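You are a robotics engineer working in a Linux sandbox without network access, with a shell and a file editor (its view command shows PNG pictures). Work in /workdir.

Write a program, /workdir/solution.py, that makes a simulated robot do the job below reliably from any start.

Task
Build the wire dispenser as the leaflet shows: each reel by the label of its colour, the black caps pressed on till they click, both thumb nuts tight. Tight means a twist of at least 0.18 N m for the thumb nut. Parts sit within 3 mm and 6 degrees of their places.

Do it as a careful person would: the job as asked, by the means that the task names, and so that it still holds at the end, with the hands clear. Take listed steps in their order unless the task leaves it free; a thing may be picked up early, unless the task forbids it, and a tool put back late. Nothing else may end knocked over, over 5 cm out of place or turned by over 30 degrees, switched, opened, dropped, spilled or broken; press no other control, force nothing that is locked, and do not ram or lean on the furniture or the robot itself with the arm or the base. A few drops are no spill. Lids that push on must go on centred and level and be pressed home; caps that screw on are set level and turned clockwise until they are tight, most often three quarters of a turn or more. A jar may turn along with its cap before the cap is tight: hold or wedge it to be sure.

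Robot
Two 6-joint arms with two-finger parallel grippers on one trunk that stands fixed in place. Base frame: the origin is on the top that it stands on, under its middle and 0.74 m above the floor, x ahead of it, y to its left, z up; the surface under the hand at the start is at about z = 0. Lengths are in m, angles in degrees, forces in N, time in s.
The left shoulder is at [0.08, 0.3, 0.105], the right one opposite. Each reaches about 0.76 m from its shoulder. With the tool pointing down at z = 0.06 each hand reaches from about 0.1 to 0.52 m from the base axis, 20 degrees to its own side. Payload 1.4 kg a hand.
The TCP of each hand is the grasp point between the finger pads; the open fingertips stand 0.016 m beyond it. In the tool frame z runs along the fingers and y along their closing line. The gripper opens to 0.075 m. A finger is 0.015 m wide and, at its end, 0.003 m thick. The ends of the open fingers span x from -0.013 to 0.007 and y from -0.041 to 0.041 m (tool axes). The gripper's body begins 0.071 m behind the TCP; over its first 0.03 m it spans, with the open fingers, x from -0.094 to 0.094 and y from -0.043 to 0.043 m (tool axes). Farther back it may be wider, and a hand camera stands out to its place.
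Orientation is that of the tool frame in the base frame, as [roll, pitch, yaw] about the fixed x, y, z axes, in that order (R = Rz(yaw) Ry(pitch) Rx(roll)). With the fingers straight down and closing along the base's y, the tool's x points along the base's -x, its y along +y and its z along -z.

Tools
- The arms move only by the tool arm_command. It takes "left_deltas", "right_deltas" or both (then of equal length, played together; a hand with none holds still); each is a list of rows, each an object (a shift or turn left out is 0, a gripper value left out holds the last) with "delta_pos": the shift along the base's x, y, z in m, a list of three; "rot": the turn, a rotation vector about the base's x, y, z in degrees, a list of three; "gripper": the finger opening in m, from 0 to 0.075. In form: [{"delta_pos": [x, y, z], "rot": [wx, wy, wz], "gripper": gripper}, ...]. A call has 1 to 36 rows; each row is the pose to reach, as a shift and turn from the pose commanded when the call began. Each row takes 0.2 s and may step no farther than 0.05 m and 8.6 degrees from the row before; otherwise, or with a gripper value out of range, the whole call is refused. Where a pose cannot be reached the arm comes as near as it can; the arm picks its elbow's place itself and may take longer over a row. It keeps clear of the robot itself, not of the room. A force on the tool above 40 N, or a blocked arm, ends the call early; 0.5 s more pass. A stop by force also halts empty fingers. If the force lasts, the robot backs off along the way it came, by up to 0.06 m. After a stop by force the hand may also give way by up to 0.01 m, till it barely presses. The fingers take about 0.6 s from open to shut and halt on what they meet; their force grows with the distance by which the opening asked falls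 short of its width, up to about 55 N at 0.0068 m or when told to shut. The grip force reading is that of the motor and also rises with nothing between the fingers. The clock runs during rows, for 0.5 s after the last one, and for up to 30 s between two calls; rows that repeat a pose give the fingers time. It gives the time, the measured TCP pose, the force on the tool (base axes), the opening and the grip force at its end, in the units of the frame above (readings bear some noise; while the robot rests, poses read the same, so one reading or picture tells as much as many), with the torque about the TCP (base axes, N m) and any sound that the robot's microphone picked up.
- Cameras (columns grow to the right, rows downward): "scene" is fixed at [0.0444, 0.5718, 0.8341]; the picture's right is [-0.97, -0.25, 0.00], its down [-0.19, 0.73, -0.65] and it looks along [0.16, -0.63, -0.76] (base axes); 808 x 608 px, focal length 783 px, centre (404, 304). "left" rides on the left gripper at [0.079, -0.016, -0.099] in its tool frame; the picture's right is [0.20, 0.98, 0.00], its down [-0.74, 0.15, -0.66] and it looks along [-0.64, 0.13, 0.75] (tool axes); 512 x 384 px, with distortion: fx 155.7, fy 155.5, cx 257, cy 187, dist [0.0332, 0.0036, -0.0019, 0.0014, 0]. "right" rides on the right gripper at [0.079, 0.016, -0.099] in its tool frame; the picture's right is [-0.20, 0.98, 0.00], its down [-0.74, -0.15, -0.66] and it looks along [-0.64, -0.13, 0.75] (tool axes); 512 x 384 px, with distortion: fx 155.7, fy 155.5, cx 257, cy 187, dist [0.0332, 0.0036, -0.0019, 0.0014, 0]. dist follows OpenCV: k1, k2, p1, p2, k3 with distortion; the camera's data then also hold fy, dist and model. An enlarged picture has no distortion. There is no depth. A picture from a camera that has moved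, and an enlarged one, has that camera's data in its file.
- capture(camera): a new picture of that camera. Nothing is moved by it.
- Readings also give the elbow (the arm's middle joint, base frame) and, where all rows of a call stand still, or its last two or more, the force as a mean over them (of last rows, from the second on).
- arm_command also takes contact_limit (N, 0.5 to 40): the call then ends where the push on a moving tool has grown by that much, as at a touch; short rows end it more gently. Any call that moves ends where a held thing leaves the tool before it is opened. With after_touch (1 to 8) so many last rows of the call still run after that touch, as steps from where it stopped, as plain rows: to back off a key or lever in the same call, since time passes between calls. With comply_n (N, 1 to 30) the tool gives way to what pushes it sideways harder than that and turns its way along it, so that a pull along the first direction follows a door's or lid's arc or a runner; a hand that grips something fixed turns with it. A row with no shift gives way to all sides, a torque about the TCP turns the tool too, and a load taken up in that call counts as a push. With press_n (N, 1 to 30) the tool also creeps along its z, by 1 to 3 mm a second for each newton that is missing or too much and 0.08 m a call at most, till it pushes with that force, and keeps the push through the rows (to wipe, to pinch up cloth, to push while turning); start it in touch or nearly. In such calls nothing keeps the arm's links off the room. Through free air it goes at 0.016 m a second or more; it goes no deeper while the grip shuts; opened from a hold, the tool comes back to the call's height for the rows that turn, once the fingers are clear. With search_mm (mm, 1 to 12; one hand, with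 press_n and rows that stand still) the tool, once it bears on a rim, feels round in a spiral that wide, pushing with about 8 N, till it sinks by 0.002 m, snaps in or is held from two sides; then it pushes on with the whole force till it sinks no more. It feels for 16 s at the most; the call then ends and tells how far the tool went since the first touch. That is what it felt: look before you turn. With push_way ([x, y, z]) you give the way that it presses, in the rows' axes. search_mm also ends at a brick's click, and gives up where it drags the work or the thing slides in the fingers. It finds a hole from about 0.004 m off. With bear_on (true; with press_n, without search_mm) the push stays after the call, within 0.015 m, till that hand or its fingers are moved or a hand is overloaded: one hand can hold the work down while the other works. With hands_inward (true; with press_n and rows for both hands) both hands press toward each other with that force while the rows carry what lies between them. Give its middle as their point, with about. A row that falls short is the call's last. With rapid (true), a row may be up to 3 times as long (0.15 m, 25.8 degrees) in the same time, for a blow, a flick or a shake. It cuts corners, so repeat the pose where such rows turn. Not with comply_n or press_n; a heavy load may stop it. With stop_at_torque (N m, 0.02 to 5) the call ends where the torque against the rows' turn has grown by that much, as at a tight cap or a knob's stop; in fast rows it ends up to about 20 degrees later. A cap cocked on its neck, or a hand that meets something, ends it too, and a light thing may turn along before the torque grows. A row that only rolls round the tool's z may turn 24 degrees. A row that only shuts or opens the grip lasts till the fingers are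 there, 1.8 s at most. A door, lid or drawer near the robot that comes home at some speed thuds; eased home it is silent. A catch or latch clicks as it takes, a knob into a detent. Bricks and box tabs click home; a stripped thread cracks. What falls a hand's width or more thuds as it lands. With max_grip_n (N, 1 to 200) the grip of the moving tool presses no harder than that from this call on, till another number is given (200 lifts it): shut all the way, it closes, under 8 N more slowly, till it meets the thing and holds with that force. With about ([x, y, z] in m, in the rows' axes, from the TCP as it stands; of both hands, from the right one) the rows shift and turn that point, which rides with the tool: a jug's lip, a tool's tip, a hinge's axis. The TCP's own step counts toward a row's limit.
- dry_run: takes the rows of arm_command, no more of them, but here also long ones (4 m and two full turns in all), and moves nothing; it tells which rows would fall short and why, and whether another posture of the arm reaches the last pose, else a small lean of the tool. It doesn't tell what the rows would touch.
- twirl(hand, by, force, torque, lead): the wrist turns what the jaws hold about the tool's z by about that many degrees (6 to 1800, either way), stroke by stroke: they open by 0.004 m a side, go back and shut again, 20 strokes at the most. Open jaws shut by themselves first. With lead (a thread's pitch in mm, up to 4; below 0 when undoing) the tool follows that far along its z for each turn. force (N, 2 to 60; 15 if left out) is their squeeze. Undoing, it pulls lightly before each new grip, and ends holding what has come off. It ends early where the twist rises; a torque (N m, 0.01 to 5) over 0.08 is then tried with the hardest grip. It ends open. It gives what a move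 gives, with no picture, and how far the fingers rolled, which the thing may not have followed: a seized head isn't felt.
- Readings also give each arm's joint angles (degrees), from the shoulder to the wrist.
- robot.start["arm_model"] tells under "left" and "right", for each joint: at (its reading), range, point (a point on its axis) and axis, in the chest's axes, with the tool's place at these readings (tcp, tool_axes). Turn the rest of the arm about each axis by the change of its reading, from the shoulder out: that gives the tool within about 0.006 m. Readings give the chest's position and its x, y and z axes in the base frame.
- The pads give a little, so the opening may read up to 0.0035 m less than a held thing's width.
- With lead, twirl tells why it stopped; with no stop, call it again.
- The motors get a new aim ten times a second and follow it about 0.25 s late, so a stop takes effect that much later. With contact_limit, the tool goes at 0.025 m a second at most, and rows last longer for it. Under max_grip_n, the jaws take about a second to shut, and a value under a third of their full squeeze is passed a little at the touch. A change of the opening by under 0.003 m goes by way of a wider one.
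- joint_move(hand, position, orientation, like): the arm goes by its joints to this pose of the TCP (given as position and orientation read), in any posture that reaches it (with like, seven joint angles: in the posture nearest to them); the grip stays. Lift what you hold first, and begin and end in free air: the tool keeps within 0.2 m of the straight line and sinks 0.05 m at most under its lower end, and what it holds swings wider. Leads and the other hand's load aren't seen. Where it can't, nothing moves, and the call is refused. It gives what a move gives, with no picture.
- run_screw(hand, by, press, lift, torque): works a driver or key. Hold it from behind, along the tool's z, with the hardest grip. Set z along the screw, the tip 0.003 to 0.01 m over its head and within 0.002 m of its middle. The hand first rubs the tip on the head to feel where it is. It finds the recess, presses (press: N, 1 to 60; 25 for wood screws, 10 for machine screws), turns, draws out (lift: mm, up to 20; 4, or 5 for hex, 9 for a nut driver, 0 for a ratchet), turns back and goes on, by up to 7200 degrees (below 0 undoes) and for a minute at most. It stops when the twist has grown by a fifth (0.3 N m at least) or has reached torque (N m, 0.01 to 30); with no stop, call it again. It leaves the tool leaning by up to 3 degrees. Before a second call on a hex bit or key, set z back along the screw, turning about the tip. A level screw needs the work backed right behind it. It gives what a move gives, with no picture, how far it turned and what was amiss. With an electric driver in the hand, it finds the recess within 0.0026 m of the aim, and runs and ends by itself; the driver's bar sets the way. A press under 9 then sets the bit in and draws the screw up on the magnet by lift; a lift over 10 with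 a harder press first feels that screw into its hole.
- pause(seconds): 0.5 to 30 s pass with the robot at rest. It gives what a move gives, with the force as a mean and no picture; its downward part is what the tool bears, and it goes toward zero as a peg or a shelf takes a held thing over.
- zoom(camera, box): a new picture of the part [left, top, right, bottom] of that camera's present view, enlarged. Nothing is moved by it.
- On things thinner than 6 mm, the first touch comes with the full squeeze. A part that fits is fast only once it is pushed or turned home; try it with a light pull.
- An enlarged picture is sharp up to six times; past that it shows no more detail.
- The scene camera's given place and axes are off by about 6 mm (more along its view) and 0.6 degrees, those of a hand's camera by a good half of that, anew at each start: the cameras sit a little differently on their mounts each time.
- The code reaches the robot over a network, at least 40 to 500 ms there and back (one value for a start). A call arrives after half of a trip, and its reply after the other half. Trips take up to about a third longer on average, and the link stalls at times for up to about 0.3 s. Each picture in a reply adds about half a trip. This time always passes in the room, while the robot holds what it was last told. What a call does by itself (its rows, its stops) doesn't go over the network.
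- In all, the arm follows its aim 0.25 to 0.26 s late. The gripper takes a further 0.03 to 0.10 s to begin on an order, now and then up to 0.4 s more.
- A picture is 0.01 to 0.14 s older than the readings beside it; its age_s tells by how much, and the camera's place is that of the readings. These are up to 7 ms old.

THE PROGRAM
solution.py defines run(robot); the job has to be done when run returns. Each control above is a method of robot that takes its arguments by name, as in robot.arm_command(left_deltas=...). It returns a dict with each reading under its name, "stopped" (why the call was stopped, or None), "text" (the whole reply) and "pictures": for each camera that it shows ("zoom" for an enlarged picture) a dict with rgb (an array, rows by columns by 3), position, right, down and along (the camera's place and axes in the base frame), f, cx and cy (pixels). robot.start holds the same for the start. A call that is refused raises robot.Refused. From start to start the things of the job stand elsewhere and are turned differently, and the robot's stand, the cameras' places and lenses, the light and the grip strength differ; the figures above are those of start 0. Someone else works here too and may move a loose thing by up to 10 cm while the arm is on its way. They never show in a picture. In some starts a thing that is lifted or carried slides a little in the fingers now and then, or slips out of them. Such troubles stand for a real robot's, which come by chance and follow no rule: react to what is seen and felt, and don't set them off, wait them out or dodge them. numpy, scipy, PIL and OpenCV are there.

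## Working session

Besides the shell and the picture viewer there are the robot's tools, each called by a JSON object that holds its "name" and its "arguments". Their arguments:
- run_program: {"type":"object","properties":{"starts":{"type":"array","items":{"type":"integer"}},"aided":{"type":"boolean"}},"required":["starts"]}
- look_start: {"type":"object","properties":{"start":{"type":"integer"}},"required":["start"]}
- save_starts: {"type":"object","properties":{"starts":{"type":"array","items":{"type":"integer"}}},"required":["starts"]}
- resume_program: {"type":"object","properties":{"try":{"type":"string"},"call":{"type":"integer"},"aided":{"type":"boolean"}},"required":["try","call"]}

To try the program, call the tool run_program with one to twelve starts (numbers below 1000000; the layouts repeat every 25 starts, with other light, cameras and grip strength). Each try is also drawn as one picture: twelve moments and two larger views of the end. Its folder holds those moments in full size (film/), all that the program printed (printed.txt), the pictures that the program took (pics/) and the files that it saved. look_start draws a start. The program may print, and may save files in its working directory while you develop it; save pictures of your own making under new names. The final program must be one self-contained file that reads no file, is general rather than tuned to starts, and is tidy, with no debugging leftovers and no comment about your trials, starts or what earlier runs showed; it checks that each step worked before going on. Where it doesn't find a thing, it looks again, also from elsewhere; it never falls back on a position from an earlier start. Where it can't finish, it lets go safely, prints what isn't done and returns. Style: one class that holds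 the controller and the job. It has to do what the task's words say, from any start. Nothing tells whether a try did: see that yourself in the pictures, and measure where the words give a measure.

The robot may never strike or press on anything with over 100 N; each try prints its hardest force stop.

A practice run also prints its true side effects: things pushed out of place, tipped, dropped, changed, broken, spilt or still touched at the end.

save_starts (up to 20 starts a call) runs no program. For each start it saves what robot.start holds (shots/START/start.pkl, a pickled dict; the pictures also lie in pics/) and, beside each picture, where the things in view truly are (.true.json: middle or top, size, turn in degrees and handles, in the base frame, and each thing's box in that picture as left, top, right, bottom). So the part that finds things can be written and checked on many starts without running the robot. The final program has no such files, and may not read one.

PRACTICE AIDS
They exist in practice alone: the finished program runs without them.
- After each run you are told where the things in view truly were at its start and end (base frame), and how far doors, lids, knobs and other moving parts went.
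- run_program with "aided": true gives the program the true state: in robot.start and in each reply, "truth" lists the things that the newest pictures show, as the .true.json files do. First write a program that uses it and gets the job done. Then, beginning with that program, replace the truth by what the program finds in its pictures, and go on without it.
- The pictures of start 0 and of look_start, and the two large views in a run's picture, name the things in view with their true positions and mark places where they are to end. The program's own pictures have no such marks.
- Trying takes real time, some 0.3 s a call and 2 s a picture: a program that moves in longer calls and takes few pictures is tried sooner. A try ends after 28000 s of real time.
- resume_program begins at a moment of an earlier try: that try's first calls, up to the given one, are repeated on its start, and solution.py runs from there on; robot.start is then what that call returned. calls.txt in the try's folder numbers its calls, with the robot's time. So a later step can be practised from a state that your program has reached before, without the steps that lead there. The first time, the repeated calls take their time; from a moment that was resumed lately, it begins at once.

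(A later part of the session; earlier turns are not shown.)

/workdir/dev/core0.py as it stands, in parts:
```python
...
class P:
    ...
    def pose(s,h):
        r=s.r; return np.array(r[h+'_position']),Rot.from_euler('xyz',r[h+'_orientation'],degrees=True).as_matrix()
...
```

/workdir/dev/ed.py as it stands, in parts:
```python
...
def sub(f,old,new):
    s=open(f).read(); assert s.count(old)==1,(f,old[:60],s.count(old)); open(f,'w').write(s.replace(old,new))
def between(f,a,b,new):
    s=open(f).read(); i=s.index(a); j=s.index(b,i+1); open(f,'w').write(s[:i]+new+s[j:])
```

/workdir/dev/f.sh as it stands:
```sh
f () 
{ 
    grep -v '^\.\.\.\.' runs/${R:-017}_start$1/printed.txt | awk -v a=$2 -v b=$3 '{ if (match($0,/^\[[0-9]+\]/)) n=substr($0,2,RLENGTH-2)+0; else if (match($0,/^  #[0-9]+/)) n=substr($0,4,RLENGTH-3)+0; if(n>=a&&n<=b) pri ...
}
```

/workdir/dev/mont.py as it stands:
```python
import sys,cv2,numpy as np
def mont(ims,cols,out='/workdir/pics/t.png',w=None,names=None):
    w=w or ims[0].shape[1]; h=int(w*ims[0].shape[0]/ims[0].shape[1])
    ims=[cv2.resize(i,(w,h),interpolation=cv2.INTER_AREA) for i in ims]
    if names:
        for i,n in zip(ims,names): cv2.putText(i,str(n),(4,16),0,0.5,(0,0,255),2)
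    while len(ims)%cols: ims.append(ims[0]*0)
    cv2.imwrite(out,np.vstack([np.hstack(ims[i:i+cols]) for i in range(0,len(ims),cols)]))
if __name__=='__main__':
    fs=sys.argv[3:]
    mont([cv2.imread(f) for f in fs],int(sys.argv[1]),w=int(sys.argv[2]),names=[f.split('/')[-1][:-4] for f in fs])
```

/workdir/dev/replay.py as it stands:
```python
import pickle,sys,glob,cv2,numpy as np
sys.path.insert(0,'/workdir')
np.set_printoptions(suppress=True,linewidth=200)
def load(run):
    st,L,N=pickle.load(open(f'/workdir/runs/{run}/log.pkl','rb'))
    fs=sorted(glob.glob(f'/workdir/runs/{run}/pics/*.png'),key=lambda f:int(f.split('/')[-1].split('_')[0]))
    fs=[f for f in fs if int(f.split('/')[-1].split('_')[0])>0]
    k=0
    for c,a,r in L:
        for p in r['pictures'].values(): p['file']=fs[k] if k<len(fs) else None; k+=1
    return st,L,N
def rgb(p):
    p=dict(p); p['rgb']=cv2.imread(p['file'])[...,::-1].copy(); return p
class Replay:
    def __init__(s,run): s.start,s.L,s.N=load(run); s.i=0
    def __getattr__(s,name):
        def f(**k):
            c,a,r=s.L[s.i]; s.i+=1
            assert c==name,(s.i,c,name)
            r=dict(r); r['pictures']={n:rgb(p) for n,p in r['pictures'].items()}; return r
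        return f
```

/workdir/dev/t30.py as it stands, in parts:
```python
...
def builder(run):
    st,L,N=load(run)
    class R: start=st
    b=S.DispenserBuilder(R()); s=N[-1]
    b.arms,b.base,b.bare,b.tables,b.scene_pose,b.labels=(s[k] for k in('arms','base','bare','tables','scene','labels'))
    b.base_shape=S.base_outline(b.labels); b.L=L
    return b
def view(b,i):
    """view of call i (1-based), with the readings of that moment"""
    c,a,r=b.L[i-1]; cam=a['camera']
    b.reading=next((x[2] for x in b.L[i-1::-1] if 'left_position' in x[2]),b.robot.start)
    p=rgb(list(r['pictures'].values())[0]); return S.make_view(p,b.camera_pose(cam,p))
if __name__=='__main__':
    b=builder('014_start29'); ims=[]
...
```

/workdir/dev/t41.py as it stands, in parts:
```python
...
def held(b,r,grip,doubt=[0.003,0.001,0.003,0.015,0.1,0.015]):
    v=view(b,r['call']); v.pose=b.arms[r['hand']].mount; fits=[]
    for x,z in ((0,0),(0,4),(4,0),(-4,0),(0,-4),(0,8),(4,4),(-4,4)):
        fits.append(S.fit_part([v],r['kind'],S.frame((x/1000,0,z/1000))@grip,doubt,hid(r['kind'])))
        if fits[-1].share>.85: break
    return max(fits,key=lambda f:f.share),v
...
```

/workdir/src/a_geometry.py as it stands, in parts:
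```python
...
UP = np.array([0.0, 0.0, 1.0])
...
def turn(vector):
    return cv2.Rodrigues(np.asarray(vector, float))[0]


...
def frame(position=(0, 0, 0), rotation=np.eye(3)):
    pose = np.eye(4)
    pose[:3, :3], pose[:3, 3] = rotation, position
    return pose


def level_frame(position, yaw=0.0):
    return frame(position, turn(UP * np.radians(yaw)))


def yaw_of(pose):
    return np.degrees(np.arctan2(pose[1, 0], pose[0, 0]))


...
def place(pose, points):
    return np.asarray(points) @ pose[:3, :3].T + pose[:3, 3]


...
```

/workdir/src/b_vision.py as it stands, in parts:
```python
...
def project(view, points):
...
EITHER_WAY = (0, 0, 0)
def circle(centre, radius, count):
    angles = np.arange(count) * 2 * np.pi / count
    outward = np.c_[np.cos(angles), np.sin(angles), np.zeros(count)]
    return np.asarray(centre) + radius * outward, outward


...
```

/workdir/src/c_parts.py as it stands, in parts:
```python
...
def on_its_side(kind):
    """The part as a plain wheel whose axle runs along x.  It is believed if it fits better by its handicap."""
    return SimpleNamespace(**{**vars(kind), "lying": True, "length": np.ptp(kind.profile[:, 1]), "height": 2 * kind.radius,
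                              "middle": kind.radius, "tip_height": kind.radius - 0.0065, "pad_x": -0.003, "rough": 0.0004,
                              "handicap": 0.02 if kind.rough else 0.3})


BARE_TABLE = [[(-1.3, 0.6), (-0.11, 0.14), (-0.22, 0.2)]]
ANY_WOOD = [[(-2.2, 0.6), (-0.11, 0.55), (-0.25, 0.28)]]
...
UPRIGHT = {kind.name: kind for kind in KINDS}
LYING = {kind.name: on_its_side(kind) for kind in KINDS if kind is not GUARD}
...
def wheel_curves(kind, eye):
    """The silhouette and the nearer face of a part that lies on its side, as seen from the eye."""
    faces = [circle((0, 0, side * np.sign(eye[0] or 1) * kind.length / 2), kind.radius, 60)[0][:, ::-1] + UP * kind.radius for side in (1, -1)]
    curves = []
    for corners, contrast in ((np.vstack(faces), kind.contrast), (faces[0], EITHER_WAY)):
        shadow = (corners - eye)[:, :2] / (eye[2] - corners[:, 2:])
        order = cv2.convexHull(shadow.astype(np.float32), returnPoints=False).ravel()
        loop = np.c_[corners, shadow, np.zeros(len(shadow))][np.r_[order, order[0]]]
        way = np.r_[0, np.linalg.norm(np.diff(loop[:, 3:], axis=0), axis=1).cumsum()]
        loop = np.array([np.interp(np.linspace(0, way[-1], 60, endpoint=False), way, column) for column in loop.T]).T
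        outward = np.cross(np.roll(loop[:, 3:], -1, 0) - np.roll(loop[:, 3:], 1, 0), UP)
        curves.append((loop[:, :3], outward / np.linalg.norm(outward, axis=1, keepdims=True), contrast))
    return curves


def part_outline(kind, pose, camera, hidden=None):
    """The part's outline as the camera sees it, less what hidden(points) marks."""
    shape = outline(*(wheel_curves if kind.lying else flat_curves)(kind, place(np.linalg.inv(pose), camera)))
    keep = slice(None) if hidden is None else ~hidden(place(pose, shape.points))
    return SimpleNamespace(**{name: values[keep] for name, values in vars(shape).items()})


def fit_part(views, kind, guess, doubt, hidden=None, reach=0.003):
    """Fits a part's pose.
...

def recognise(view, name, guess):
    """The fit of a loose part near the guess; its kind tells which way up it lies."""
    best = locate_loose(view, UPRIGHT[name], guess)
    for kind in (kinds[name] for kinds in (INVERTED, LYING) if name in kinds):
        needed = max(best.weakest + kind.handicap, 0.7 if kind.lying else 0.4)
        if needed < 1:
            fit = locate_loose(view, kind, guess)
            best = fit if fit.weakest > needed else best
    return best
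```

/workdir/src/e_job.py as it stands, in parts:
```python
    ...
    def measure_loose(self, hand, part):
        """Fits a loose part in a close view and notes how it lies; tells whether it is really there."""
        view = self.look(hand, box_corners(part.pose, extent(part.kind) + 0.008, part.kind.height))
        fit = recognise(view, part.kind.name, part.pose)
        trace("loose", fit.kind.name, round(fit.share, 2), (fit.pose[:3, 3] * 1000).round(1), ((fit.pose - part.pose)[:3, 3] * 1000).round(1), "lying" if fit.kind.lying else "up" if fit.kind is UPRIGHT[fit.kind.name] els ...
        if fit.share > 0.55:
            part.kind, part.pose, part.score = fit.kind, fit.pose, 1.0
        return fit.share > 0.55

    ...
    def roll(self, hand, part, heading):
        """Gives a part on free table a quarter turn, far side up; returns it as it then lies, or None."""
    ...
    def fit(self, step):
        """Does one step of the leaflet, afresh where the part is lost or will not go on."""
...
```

View /workdir/pics/t.png

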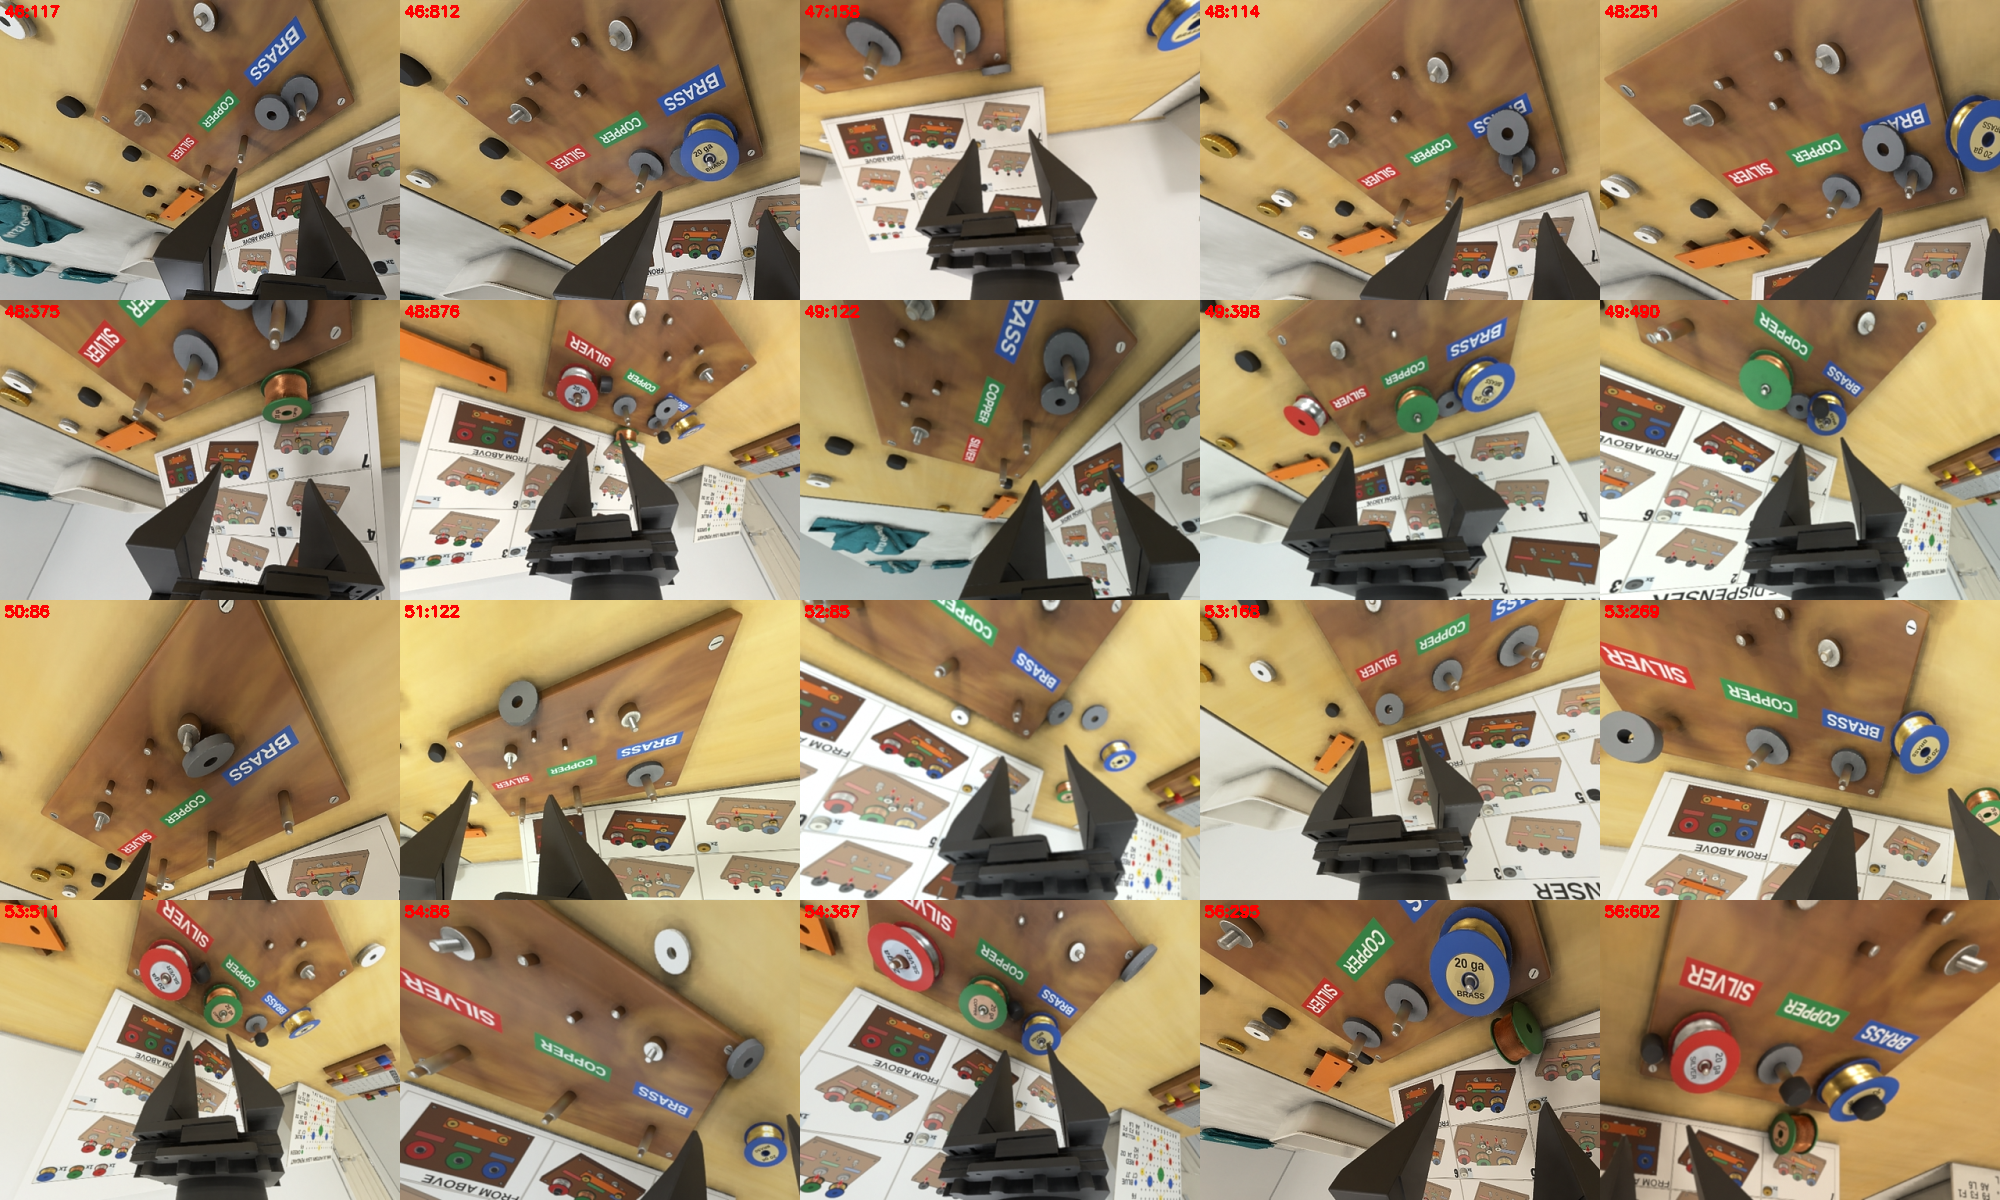

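```bash
cd /workdir && . dev/f.sh; export R=021; for a in "46 180 249" "47 156 237" "48 249 335" "51 175 238" "53 166 253" "56 293 369"; do set -- $a; echo "-- $1"; f $1 $2 $3 170 | grep -E "pick|loose|take|FAILED|washer:|^   (blue|green) reel" | grep -vE "settle" | head -14; done
```

```text
-- 46
   felt washer:  
   blue reel: 0.99@0.288,0.412 
   green reel: 1.00@0.411,0.392 
[192] pick felt washer [0.418 0.074 0.026] right 61 18 0.08 direct
[195] loose felt washer 0.37 [420.9  72.8  20. ] [ 1.   1.8 -6. ] up 0.0
[196] loose felt washer 0.39 [421.1  73.   19.9] [-2.  -5.3  1.9] up -0.0
[205] pick felt washer [0.418 0.077 0.026] right 61 18 0.08 direct
[211] loose felt washer 0.37 [420.9  73.2  20.1] [ 0.6  1.9 -5.9] up 0.0
[212] loose felt washer 0.4 [420.9  73.   20.2] [-0.9 -3.4  2.2] up -0.0
   felt washer:  
   blue reel: 0.99@0.288,0.412 
   green reel: 1.00@0.411,0.392 
[240] pick felt washer [0.341 0.083 0.018] right 24 12 0.02 direct
[243] loose felt washer 0.12 [421.7  65.8  19.5] [4.9 0.4 1.5] up -0.0
-- 47
   felt washer:  
   blue reel: 0.98@0.455,0.248 
   green reel: 0.98@0.379,0.135 
   felt washer:  
   blue reel: 0.98@0.455,0.248 
   green reel: 0.98@0.379,0.135 
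   felt washer:  
   blue reel: 0.98@0.455,0.248 
   green reel: 0.98@0.379,0.135 
[226] pick felt washer [0.474 0.035 0.018] right 39 18 0.08 direct
[230] loose felt washer 0.12 [554.   51.4   2. ] [2.  0.9 2. ] up 0.0
[231] loose felt washer 0.12 [550.7  -2.1   7.1] [0.3 1.6 7.1] up -0.0
[237] FAILED felt washer no loose felt washer was found
[237] pick blue reel [0.455 0.248 0.   ] left 7 18 0.04 direct
-- 48
   felt washer: 0.60@0.394,0.098 
   blue reel: 0.67@0.408,0.189 
   green reel: 0.96@0.614,0.287 
   felt washer:  
   blue reel: 0.66@0.408,0.189 
   green reel: 0.96@0.614,0.287 
[283] pick blue reel [0.408 0.189 0.   ] left -78 6 0.08 direct
[286] loose blue reel 0.52 [403.4 179.5   6.3] [ 0.5 -8.8  6.3] up 0.0
   felt washer: 0.60@0.394,0.098 
   blue reel:  
   green reel: 0.96@0.614,0.287 
[323] pick blue reel [0.407 0.19  0.   ] left -78 6 0.08 direct
[326] loose blue reel 0.46 [403.1 178.8   6.4] [ 0.4 -8.6  6.4] up 0.0
[335] FAILED blue reel no loose blue reel was found
-- 51
   felt washer: 0.61@0.281,-0.021 
   blue reel: 0.91@0.245,0.421 
   green reel: 0.97@0.382,0.323 
   felt washer: 0.61@0.282,-0.021 
   blue reel: 0.91@0.245,0.421 
   green reel: 0.97@0.382,0.323 
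[229] pick felt washer [ 0.282 -0.021  0.   ] right 52 18 2.53 direct
[238] FAILED felt washer no loose felt washer was found
[238] pick blue reel [0.245 0.421 0.   ] left 48 12 0.03 direct
-- 53
   felt washer: 1.00@0.435,-0.281 
   blue reel: 0.98@0.285,0.050 
   green reel: 1.00@0.445,0.102 
[185] pick felt washer [ 0.435 -0.281  0.018] right -12 0 0.05 direct
[188] loose felt washer 0.23 [ 429.3 -276.2   26. ] [1.  1.8 8. ] up -0.0
[189] loose felt washer 0.11 [ 528.1 -314.2    0.5] [6.9 0.3 0.5] up -0.0
   felt washer: 0.80@0.436,-0.281 
   blue reel: 0.98@0.285,0.050 
   green reel: 1.00@0.445,0.102 
[205] pick felt washer [ 0.436 -0.281  0.018] right -12 0 0.05 direct
[208] loose felt washer 0.25 [ 429.2 -276.6   26. ] [0.8 1.6 8. ] up -0.0
[209] loose felt washer 0.12 [ 522.7 -317.6    6. ] [ 0.7 -2.   6. ] up 0.0
   felt washer: 0.60@0.435,-0.281 
   blue reel: 0.98@0.285,0.050 
-- 56
   felt washer:  
   blue reel:  
   green reel:  
   felt washer:  
   blue reel:  
   green reel:  
   felt washer:  
   blue reel:  
   green reel:  
[369] FAILED green reel no loose green reel was found
[369] pick red reel [0.252 0.18  0.   ] right 68 18 0.08 direct
```

```bash
cd /workdir
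mkdir -p dev/src021 && cp src/*.py dev/src021/ && cat dev/ed.py dev/build.py && grep -n "lying\|LYING\|on_its_side\|handicap" src/*.py | cut -c1-170
```

```text
A,B,C,D,J=('/workdir/src/'+n+'.py' for n in('a_geometry','b_vision','c_parts','d_robot','e_job'))
def sub(f,old,new):
    s=open(f).read(); assert s.count(old)==1,(f,old[:60],s.count(old)); open(f,'w').write(s.replace(old,new))
def between(f,a,b,new):
    s=open(f).read(); i=s.index(a); j=s.index(b,i+1); open(f,'w').write(s[:i]+new+s[j:])
"""build.py [dev files...]: with no arguments the trace() lines are dropped (final build)."""
import sys,glob,re
src=''.join(open(f).read() for f in sorted(glob.glob('/workdir/src/*.py')))
if len(sys.argv)==1: src=''.join(l for l in src.splitlines(True) if not l.strip().startswith('trace('))
for f in sys.argv[1:]: src+=open('/workdir/dev/'+f+'.py').read()
open('/workdir/solution.py','w').write(src); compile(src,'solution.py','exec')
src/c_parts.py:14:                  bright_bevel=False, lying=False)
src/c_parts.py:19:    return part_kind(kind.name, profile, rings, kind.shades, kind.contrast, rough=kind.rough, tip_height=0.0015, handicap=-0.2)
src/c_parts.py:22:def on_its_side(kind):
src/c_parts.py:23:    """The part as a plain wheel whose axle runs along x.  It is believed if it fits better by its handicap."""
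src/c_parts.py:24:    return SimpleNamespace(**{**vars(kind), "lying": True, "length": np.ptp(kind.profile[:, 1]), "height": 2 * kind.radius,
src/c_parts.py:26:                              "handicap": 0.02 if kind.rough else 0.3})
src/c_parts.py:50:LYING = {kind.name: on_its_side(kind) for kind in KINDS if kind is not GUARD}
src/c_parts.py:155:    shape = outline(*(wheel_curves if kind.lying else flat_curves)(kind, place(np.linalg.inv(pose), camera)))
src/c_parts.py:191:    doubt = [0.005, 0.005, rise] + ([0.015, 0.015, 0.05] if kind is GUARD else [1e-4, 1e-4, 0.5 if kind.lying else 1e-4])
src/c_parts.py:192:    if kind.lying:
src/c_parts.py:201:    for kind in (kinds[name] for kinds in (INVERTED, LYING) if name in kinds):
src/c_parts.py:202:        needed = max(best.weakest + kind.handicap, 0.7 if kind.lying else 0.4)
src/e_job.py:182:        trace("loose", fit.kind.name, round(fit.share, 2), (fit.pose[:3, 3] * 1000).round(1), ((fit.pose - part.pose)[:3, 3] * 1000).round(1), "lying" if
src/e_job.py:318:        rolled = (UPRIGHT if held.kind.lying else LYING)[held.kind.name]
```

```bash
cd /workdir && cat > /tmp/e1.py <<'E'
from ed import *
sub(C,"bright_bevel=False, lying=False)","bright_bevel=False, pitch=0)")
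between(C,"def on_its_side(kind):","BARE_TABLE =",'''def tipped(kind, pitch):
    """The part as a plain wheel whose axle has tipped this far from upright towards x."""
    thickness, cosine, sine = np.ptp(kind.profile[:, 1]), np.cos(np.radians(pitch)), np.sin(np.radians(pitch))
    middle = kind.radius * sine + thickness / 2 * cosine
    return SimpleNamespace(**{**vars(kind), **dict(
        pitch=pitch, length=2 * kind.radius * cosine + thickness * sine, height=2 * middle, middle=middle, pad_x=-0.003, rough=0.0004,
        tip_height=max(middle - max(thickness / 2 * cosine - 0.002, 0.0065), 0.0015), handicap=0.02 if kind.rough else 0.3)})


''')
sub(C,"LYING = {kind.name: on_its_side(kind) for","LYING = {kind.name: tipped(kind, 90) for")
sub(C,'''    """The silhouette and the nearer face of a part that lies on its side, as seen from the eye."""
    faces = [circle((0, 0, side * np.sign(eye[0] or 1) * kind.length / 2), kind.radius, 60)[0][:, ::-1] + UP * kind.radius for side in (1, -1)]
''','''    """The silhouette and the nearer face of a part that has tipped, as seen from the eye."""
    axle = frame(UP * kind.middle, turn([0, np.radians(kind.pitch), 0]))
    near = np.copysign(np.ptp(kind.profile[:, 1]) / 2, place(np.linalg.inv(axle), eye)[2])
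    faces = [place(axle, circle((0, 0, z), kind.radius, 60)[0]) for z in (near, -near)]
''')
sub(C,"(wheel_curves if kind.lying else flat_curves)","(wheel_curves if kind.pitch else flat_curves)")
sub(C,"0.5 if kind.lying else 1e-4])\n    if kind.lying:","0.5 if kind.pitch else 1e-4])\n    if kind.pitch:")
sub(C,"0.7 if kind.lying else 0.4)","0.7 if kind.pitch else 0.4)")
sub(C,"def recognise(view, name, guess):",'''def locate_leaning(view, kind, middle):
    """The fit of a part whose middle is near this point, however it has tipped."""
    def fit_from(middle, pitch, yaw, reach):
        wheel = tipped(kind, pitch)
        return fit_part([view], wheel, level_frame(middle - UP * wheel.middle, yaw), [0.007, 0.007, 0.01, 0.2, 0.2, 0.2], reach=reach)

    def refit(fit, reach):
        axle = fit.pose[:3, :3] @ turn([0, np.radians(fit.kind.pitch), 0])[:, 2]
        x, y, z = axle * np.copysign(1, axle[2])
        return fit_from(place(fit.pose, UP * fit.kind.middle), np.degrees(np.arccos(z)), np.degrees(np.arctan2(y, x)), reach)

    fits = [fit_from(middle, pitch, yaw, 0.007) for pitch, count in ((20, 5), (50, 8), (90, 12)) for yaw in np.arange(count) * 360 / count if pitch < 90 or yaw < 180]
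    fits = [refit(refit(fit, 0.004), 0.002) for fit in sorted(fits, key=lambda fit: -fit.share)[:4]]
    best = refit(max(fits, key=lambda fit: fit.share), 0.001)
    best.pose = level_frame(place(best.pose, UP * best.kind.middle) - UP * best.kind.middle, yaw_of(best.pose))
    return best


def recognise(view, name, guess):''')
sub(J,'"lying" if fit.kind.lying else "up"','f"pitch {fit.kind.pitch:.0f}" if fit.kind.pitch else "up"')
sub(J,"(UPRIGHT if held.kind.lying else LYING)","(UPRIGHT if held.kind.pitch else LYING)")
E
PYTHONPATH=dev python3 /tmp/e1.py && python3 dev/build.py hook && cd dev && cat > t71.py <<'E'
"""dataset of views that show a tilted part, with its true centre in the calibrated frame"""
from t30 import *
import pickle
out=[]
for s in (46,47,48,49,50,51,52,53,54,56):
    run=f'021_start{s}'; b=builder(run); st=b.robot.start
    tb=[t for t in st['truth'] if 'base' in t['name'] or 'dispenser' in t['name']]
    if s==46: print(tb, set(t['name'] for t in st['truth']))
    # offset of frames from the fitted washers / reels / caps
    offs=[]
    for c,a,r in b.L[-200:]:
        for t in r.get('truth') or []:
            if t['name'] in('felt washer','black cap') and t.get('tilt')==0:
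                for p in S.place(b.base,[(x,y,0) for x,y in S.SPINDLES]):
                    if np.linalg.norm(p[:2]-t['centre'][:2])<.013: offs.append(p[:2]-t['centre'][:2])
    off=np.r_[np.median(offs,0),0] if offs else np.zeros(3)
    n=0
    for i,(c,a,r) in enumerate(b.L,1):
        if not r['pictures'] or i<60: continue
        for t in r.get('truth') or []:
            nm=[k for k in S.UPRIGHT if k==t['name'] or (k[-4:]=='reel' and k in t['name'])]
            tilt=t.get('tilt',0)
            if nm and nm[0]!='guard' and 6<tilt<174 and t['centre'][2]<.07:
                out.append((run,i,a['camera'],c,nm[0],np.array(t['centre'])+off,tilt)); n+=1
    print(s,off.round(4),n)
pickle.dump(out,open('tilt.pkl','wb'))
E
python3 t71.py
```

```text
[] {'nylon roller', 'thumb nut', 'spindle cap', 'green wire reel', 'roller guard', 'felt washer', 'red wire reel', 'blue wire reel', 'wooden rest'}
46 [ 0.0032 -0.0007  0.    ] 278
47 [ 0.0035 -0.0008  0.    ] 453
48 [-0.0013  0.0069  0.    ] 570
49 [0.0037 0.0048 0.    ] 121
50 [0. 0. 0.] 336
51 [ 0.004  -0.0118  0.    ] 623
52 [-0.0053 -0.0109  0.    ] 689
53 [-0.0041 -0.0068  0.    ] 199
54 [-0.0002 -0.0123  0.    ] 622
56 [ 0.0042 -0.0021  0.    ] 0
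```

```bash
cd /workdir/dev && sed -i "s/('felt washer','black cap')/('felt washer','spindle cap')/; s/nm=\[k for k in S.UPRIGHT if .*/nm=[k for k in S.UPRIGHT if k==t['name'].replace('spindle cap','black cap').replace(' wire','')]/" t71.py && python3 t71.py | tail -10 && cat > t72.py <<'E'
from t30 import *
import pickle,time,collections
from multiprocessing import Pool
D=pickle.load(open('tilt.pkl','rb'))
B={}
def job(run):
    b=builder(run); res=[]; seen=collections.Counter(); rng=np.random.default_rng(0)
    for r,i,cam,c,name,centre,tilt in D:
        if r!=run or c!='zoom': continue
        key=(name,tuple((centre*50).round()),cam=='scene')
        if seen[key]>=(1 if cam=='scene' else 3): continue
        v=view(b,i); k=S.UPRIGHT[name]; px=S.project(v,centre)
        dist=(centre-v.pose[:3,3])@v.pose[:3,2]; rad=k.radius*v.focal[0]/max(dist,.01)
        if rad<17 or not(rad<px[0]<v.rgb.shape[1]-rad and rad<px[1]<v.rgb.shape[0]-rad): continue
        seen[key]+=1
        ray=centre-v.pose[:3,3]; ray/=abs(ray[2])
        t=time.time(); f=S.locate_leaning(v,k,centre+rng.normal(0,.002,3)+ray*rng.normal(0,.008)); t=time.time()-t
        m=S.place(f.pose,S.UP*f.kind.middle)
        im=v.rgb[...,::-1].astype(np.uint8).copy(); sh=S.part_outline(f.kind,f.pose,v.pose[:3,3])
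        z=200/(rad*3.2); M=np.array([[z,0,100-z*px[0]],[0,z,100-z*px[1]]]); im=cv2.warpAffine(im,M,(200,200))
        for p in S.project(v,S.place(f.pose,sh.points)): cv2.circle(im,tuple((M@np.r_[p,1]).round().astype(int).tolist()),1,(0,255,255),-1)
        cv2.putText(im,f"{run[-2:]}:{i} {min(tilt,180-tilt)}/{f.kind.pitch:.0f} {f.share:.2f} {f.weakest:.2f}",(2,12),0,.42,(0,0,255),1)
        cv2.putText(im,f"{((m-centre)*1000).round().astype(int)} {cam[0]} r{rad:.0f}",(2,194),0,.42,(0,0,255),1)
        res.append((name,im,t))
    return res
if __name__=='__main__':
    R=sum(Pool(2).map(job,sorted({d[0] for d in D})),[])
    pickle.dump(R,open('t72.pkl','wb')); print(len(R),np.mean([r[2] for r in R]),collections.Counter(r[0] for r in R))
    mont([r[1] for r in R if 'washer' in r[0] or 'reel' in r[0]][:80],10)
E
OMP_NUM_THREADS=1 python3 t72.py
```

```text
46 [ 0.0032 -0.0007  0.    ] 336
47 [ 0.0034 -0.0008  0.    ] 453
48 [-0.0015  0.0069  0.    ] 1697
49 [0.0032 0.0048 0.    ] 426
50 [0. 0. 0.] 336
51 [ 0.004  -0.0118  0.    ] 648
52 [-0.0053 -0.0109  0.    ] 714
53 [-0.0041 -0.0068  0.    ] 721
54 [-0.0002 -0.0113  0.    ] 985
56 [ 0.004  -0.0021  0.    ] 381
141 1.0877982673915565 Counter({'felt washer': 46, 'black cap': 40, 'nylon roller': 27, 'blue reel': 10, 'green reel': 9, 'red reel': 8, 'thumb nut': 1})
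```

View /workdir/pics/t.png

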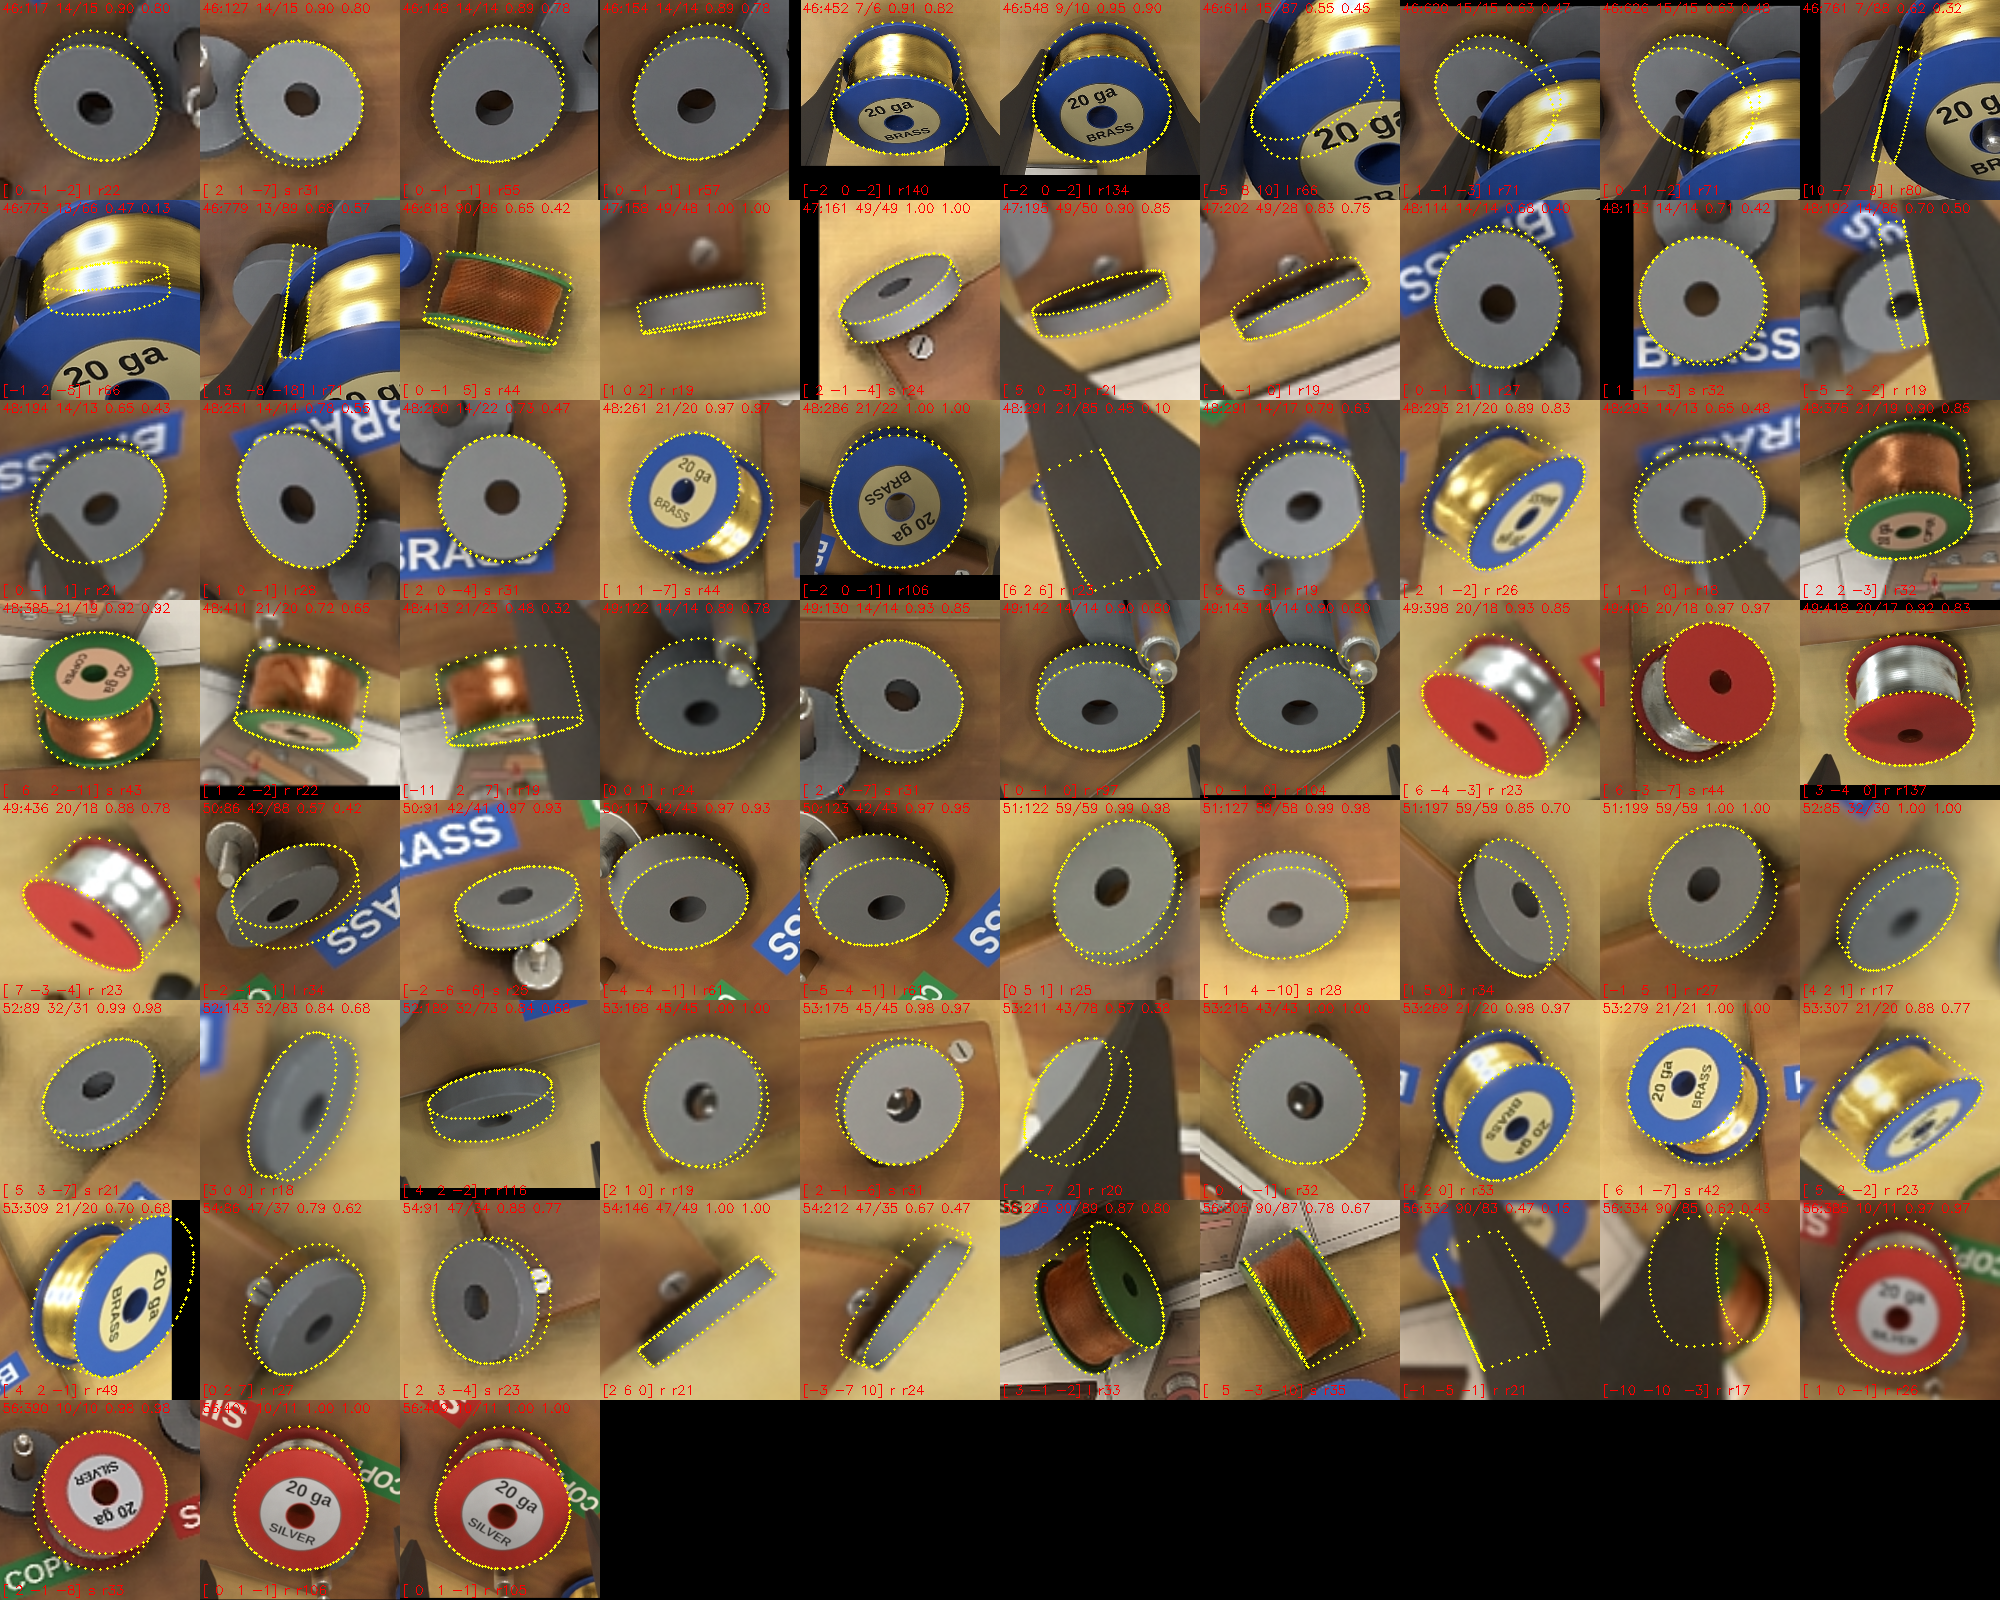

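```bash
cd /workdir && cat > /tmp/e2.py <<'E'
from ed import *
between(C,"def wheel_curves(kind, eye):","def part_outline(",'''def hull_curve(points, eye, count):
    """Evenly spread points on the silhouette of a cloud of points as seen from the eye, and their outward directions."""
    shadow = (points - eye)[:, :2] / (eye[2] - points[:, 2:])
    order = cv2.convexHull(shadow.astype(np.float32), returnPoints=False).ravel()
    loop = np.c_[points, shadow, np.zeros(len(shadow))][np.r_[order, order[0]]]
    way = np.r_[0, np.linalg.norm(np.diff(loop[:, 3:], axis=0), axis=1).cumsum()]
    loop = np.array([np.interp(np.linspace(0, way[-1], count, endpoint=False), way, column) for column in loop.T]).T
    outward = np.cross(np.roll(loop[:, 3:], -1, 0) - np.roll(loop[:, 3:], 1, 0), UP)
    return loop[:, :3], outward / (np.linalg.norm(outward, axis=1, keepdims=True) + 1e-12)


def wheel_curves(kind, eye):
    """The silhouette and the nearer face of a part that has tipped, with its hole if that is wide, as seen from the eye."""
    axle = frame(UP * kind.middle, turn([0, np.radians(kind.pitch), 0]))
    near = np.copysign(np.ptp(kind.profile[:, 1]) / 2, place(np.linalg.inv(axle), eye)[2])
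    face, back, hole = (place(axle, circle((0, 0, z), radius, 60)[0])
                        for z, radius in ((near, kind.radius), (-near, kind.radius), (near, kind.rings[0, 1])))
    curves = [(*hull_curve(np.vstack([face, back]), eye, 60), kind.contrast), (*hull_curve(face, eye, 60), EITHER_WAY)]
    return curves + [(*hull_curve(hole, eye, 30), EITHER_WAY)] * (kind.radius > 0.015).item()


''')
E
PYTHONPATH=dev python3 /tmp/e2.py && python3 dev/build.py hook && cd dev && OMP_NUM_THREADS=1 python3 t72.py && python3 - <<'E'
import pickle
from mont import mont
R=pickle.load(open('t72.pkl','rb'))
W=[r[1] for r in R if 'washer' in r[0]]
mont(W[10:14]+W[26:46]+[r[1] for r in R if 'washer' not in r[0] and 'reel' not in r[0]][:56],10)
E
```

```text
141 1.039036013555865 Counter({'felt washer': 46, 'black cap': 40, 'nylon roller': 27, 'blue reel': 10, 'green reel': 9, 'red reel': 8, 'thumb nut': 1})
```

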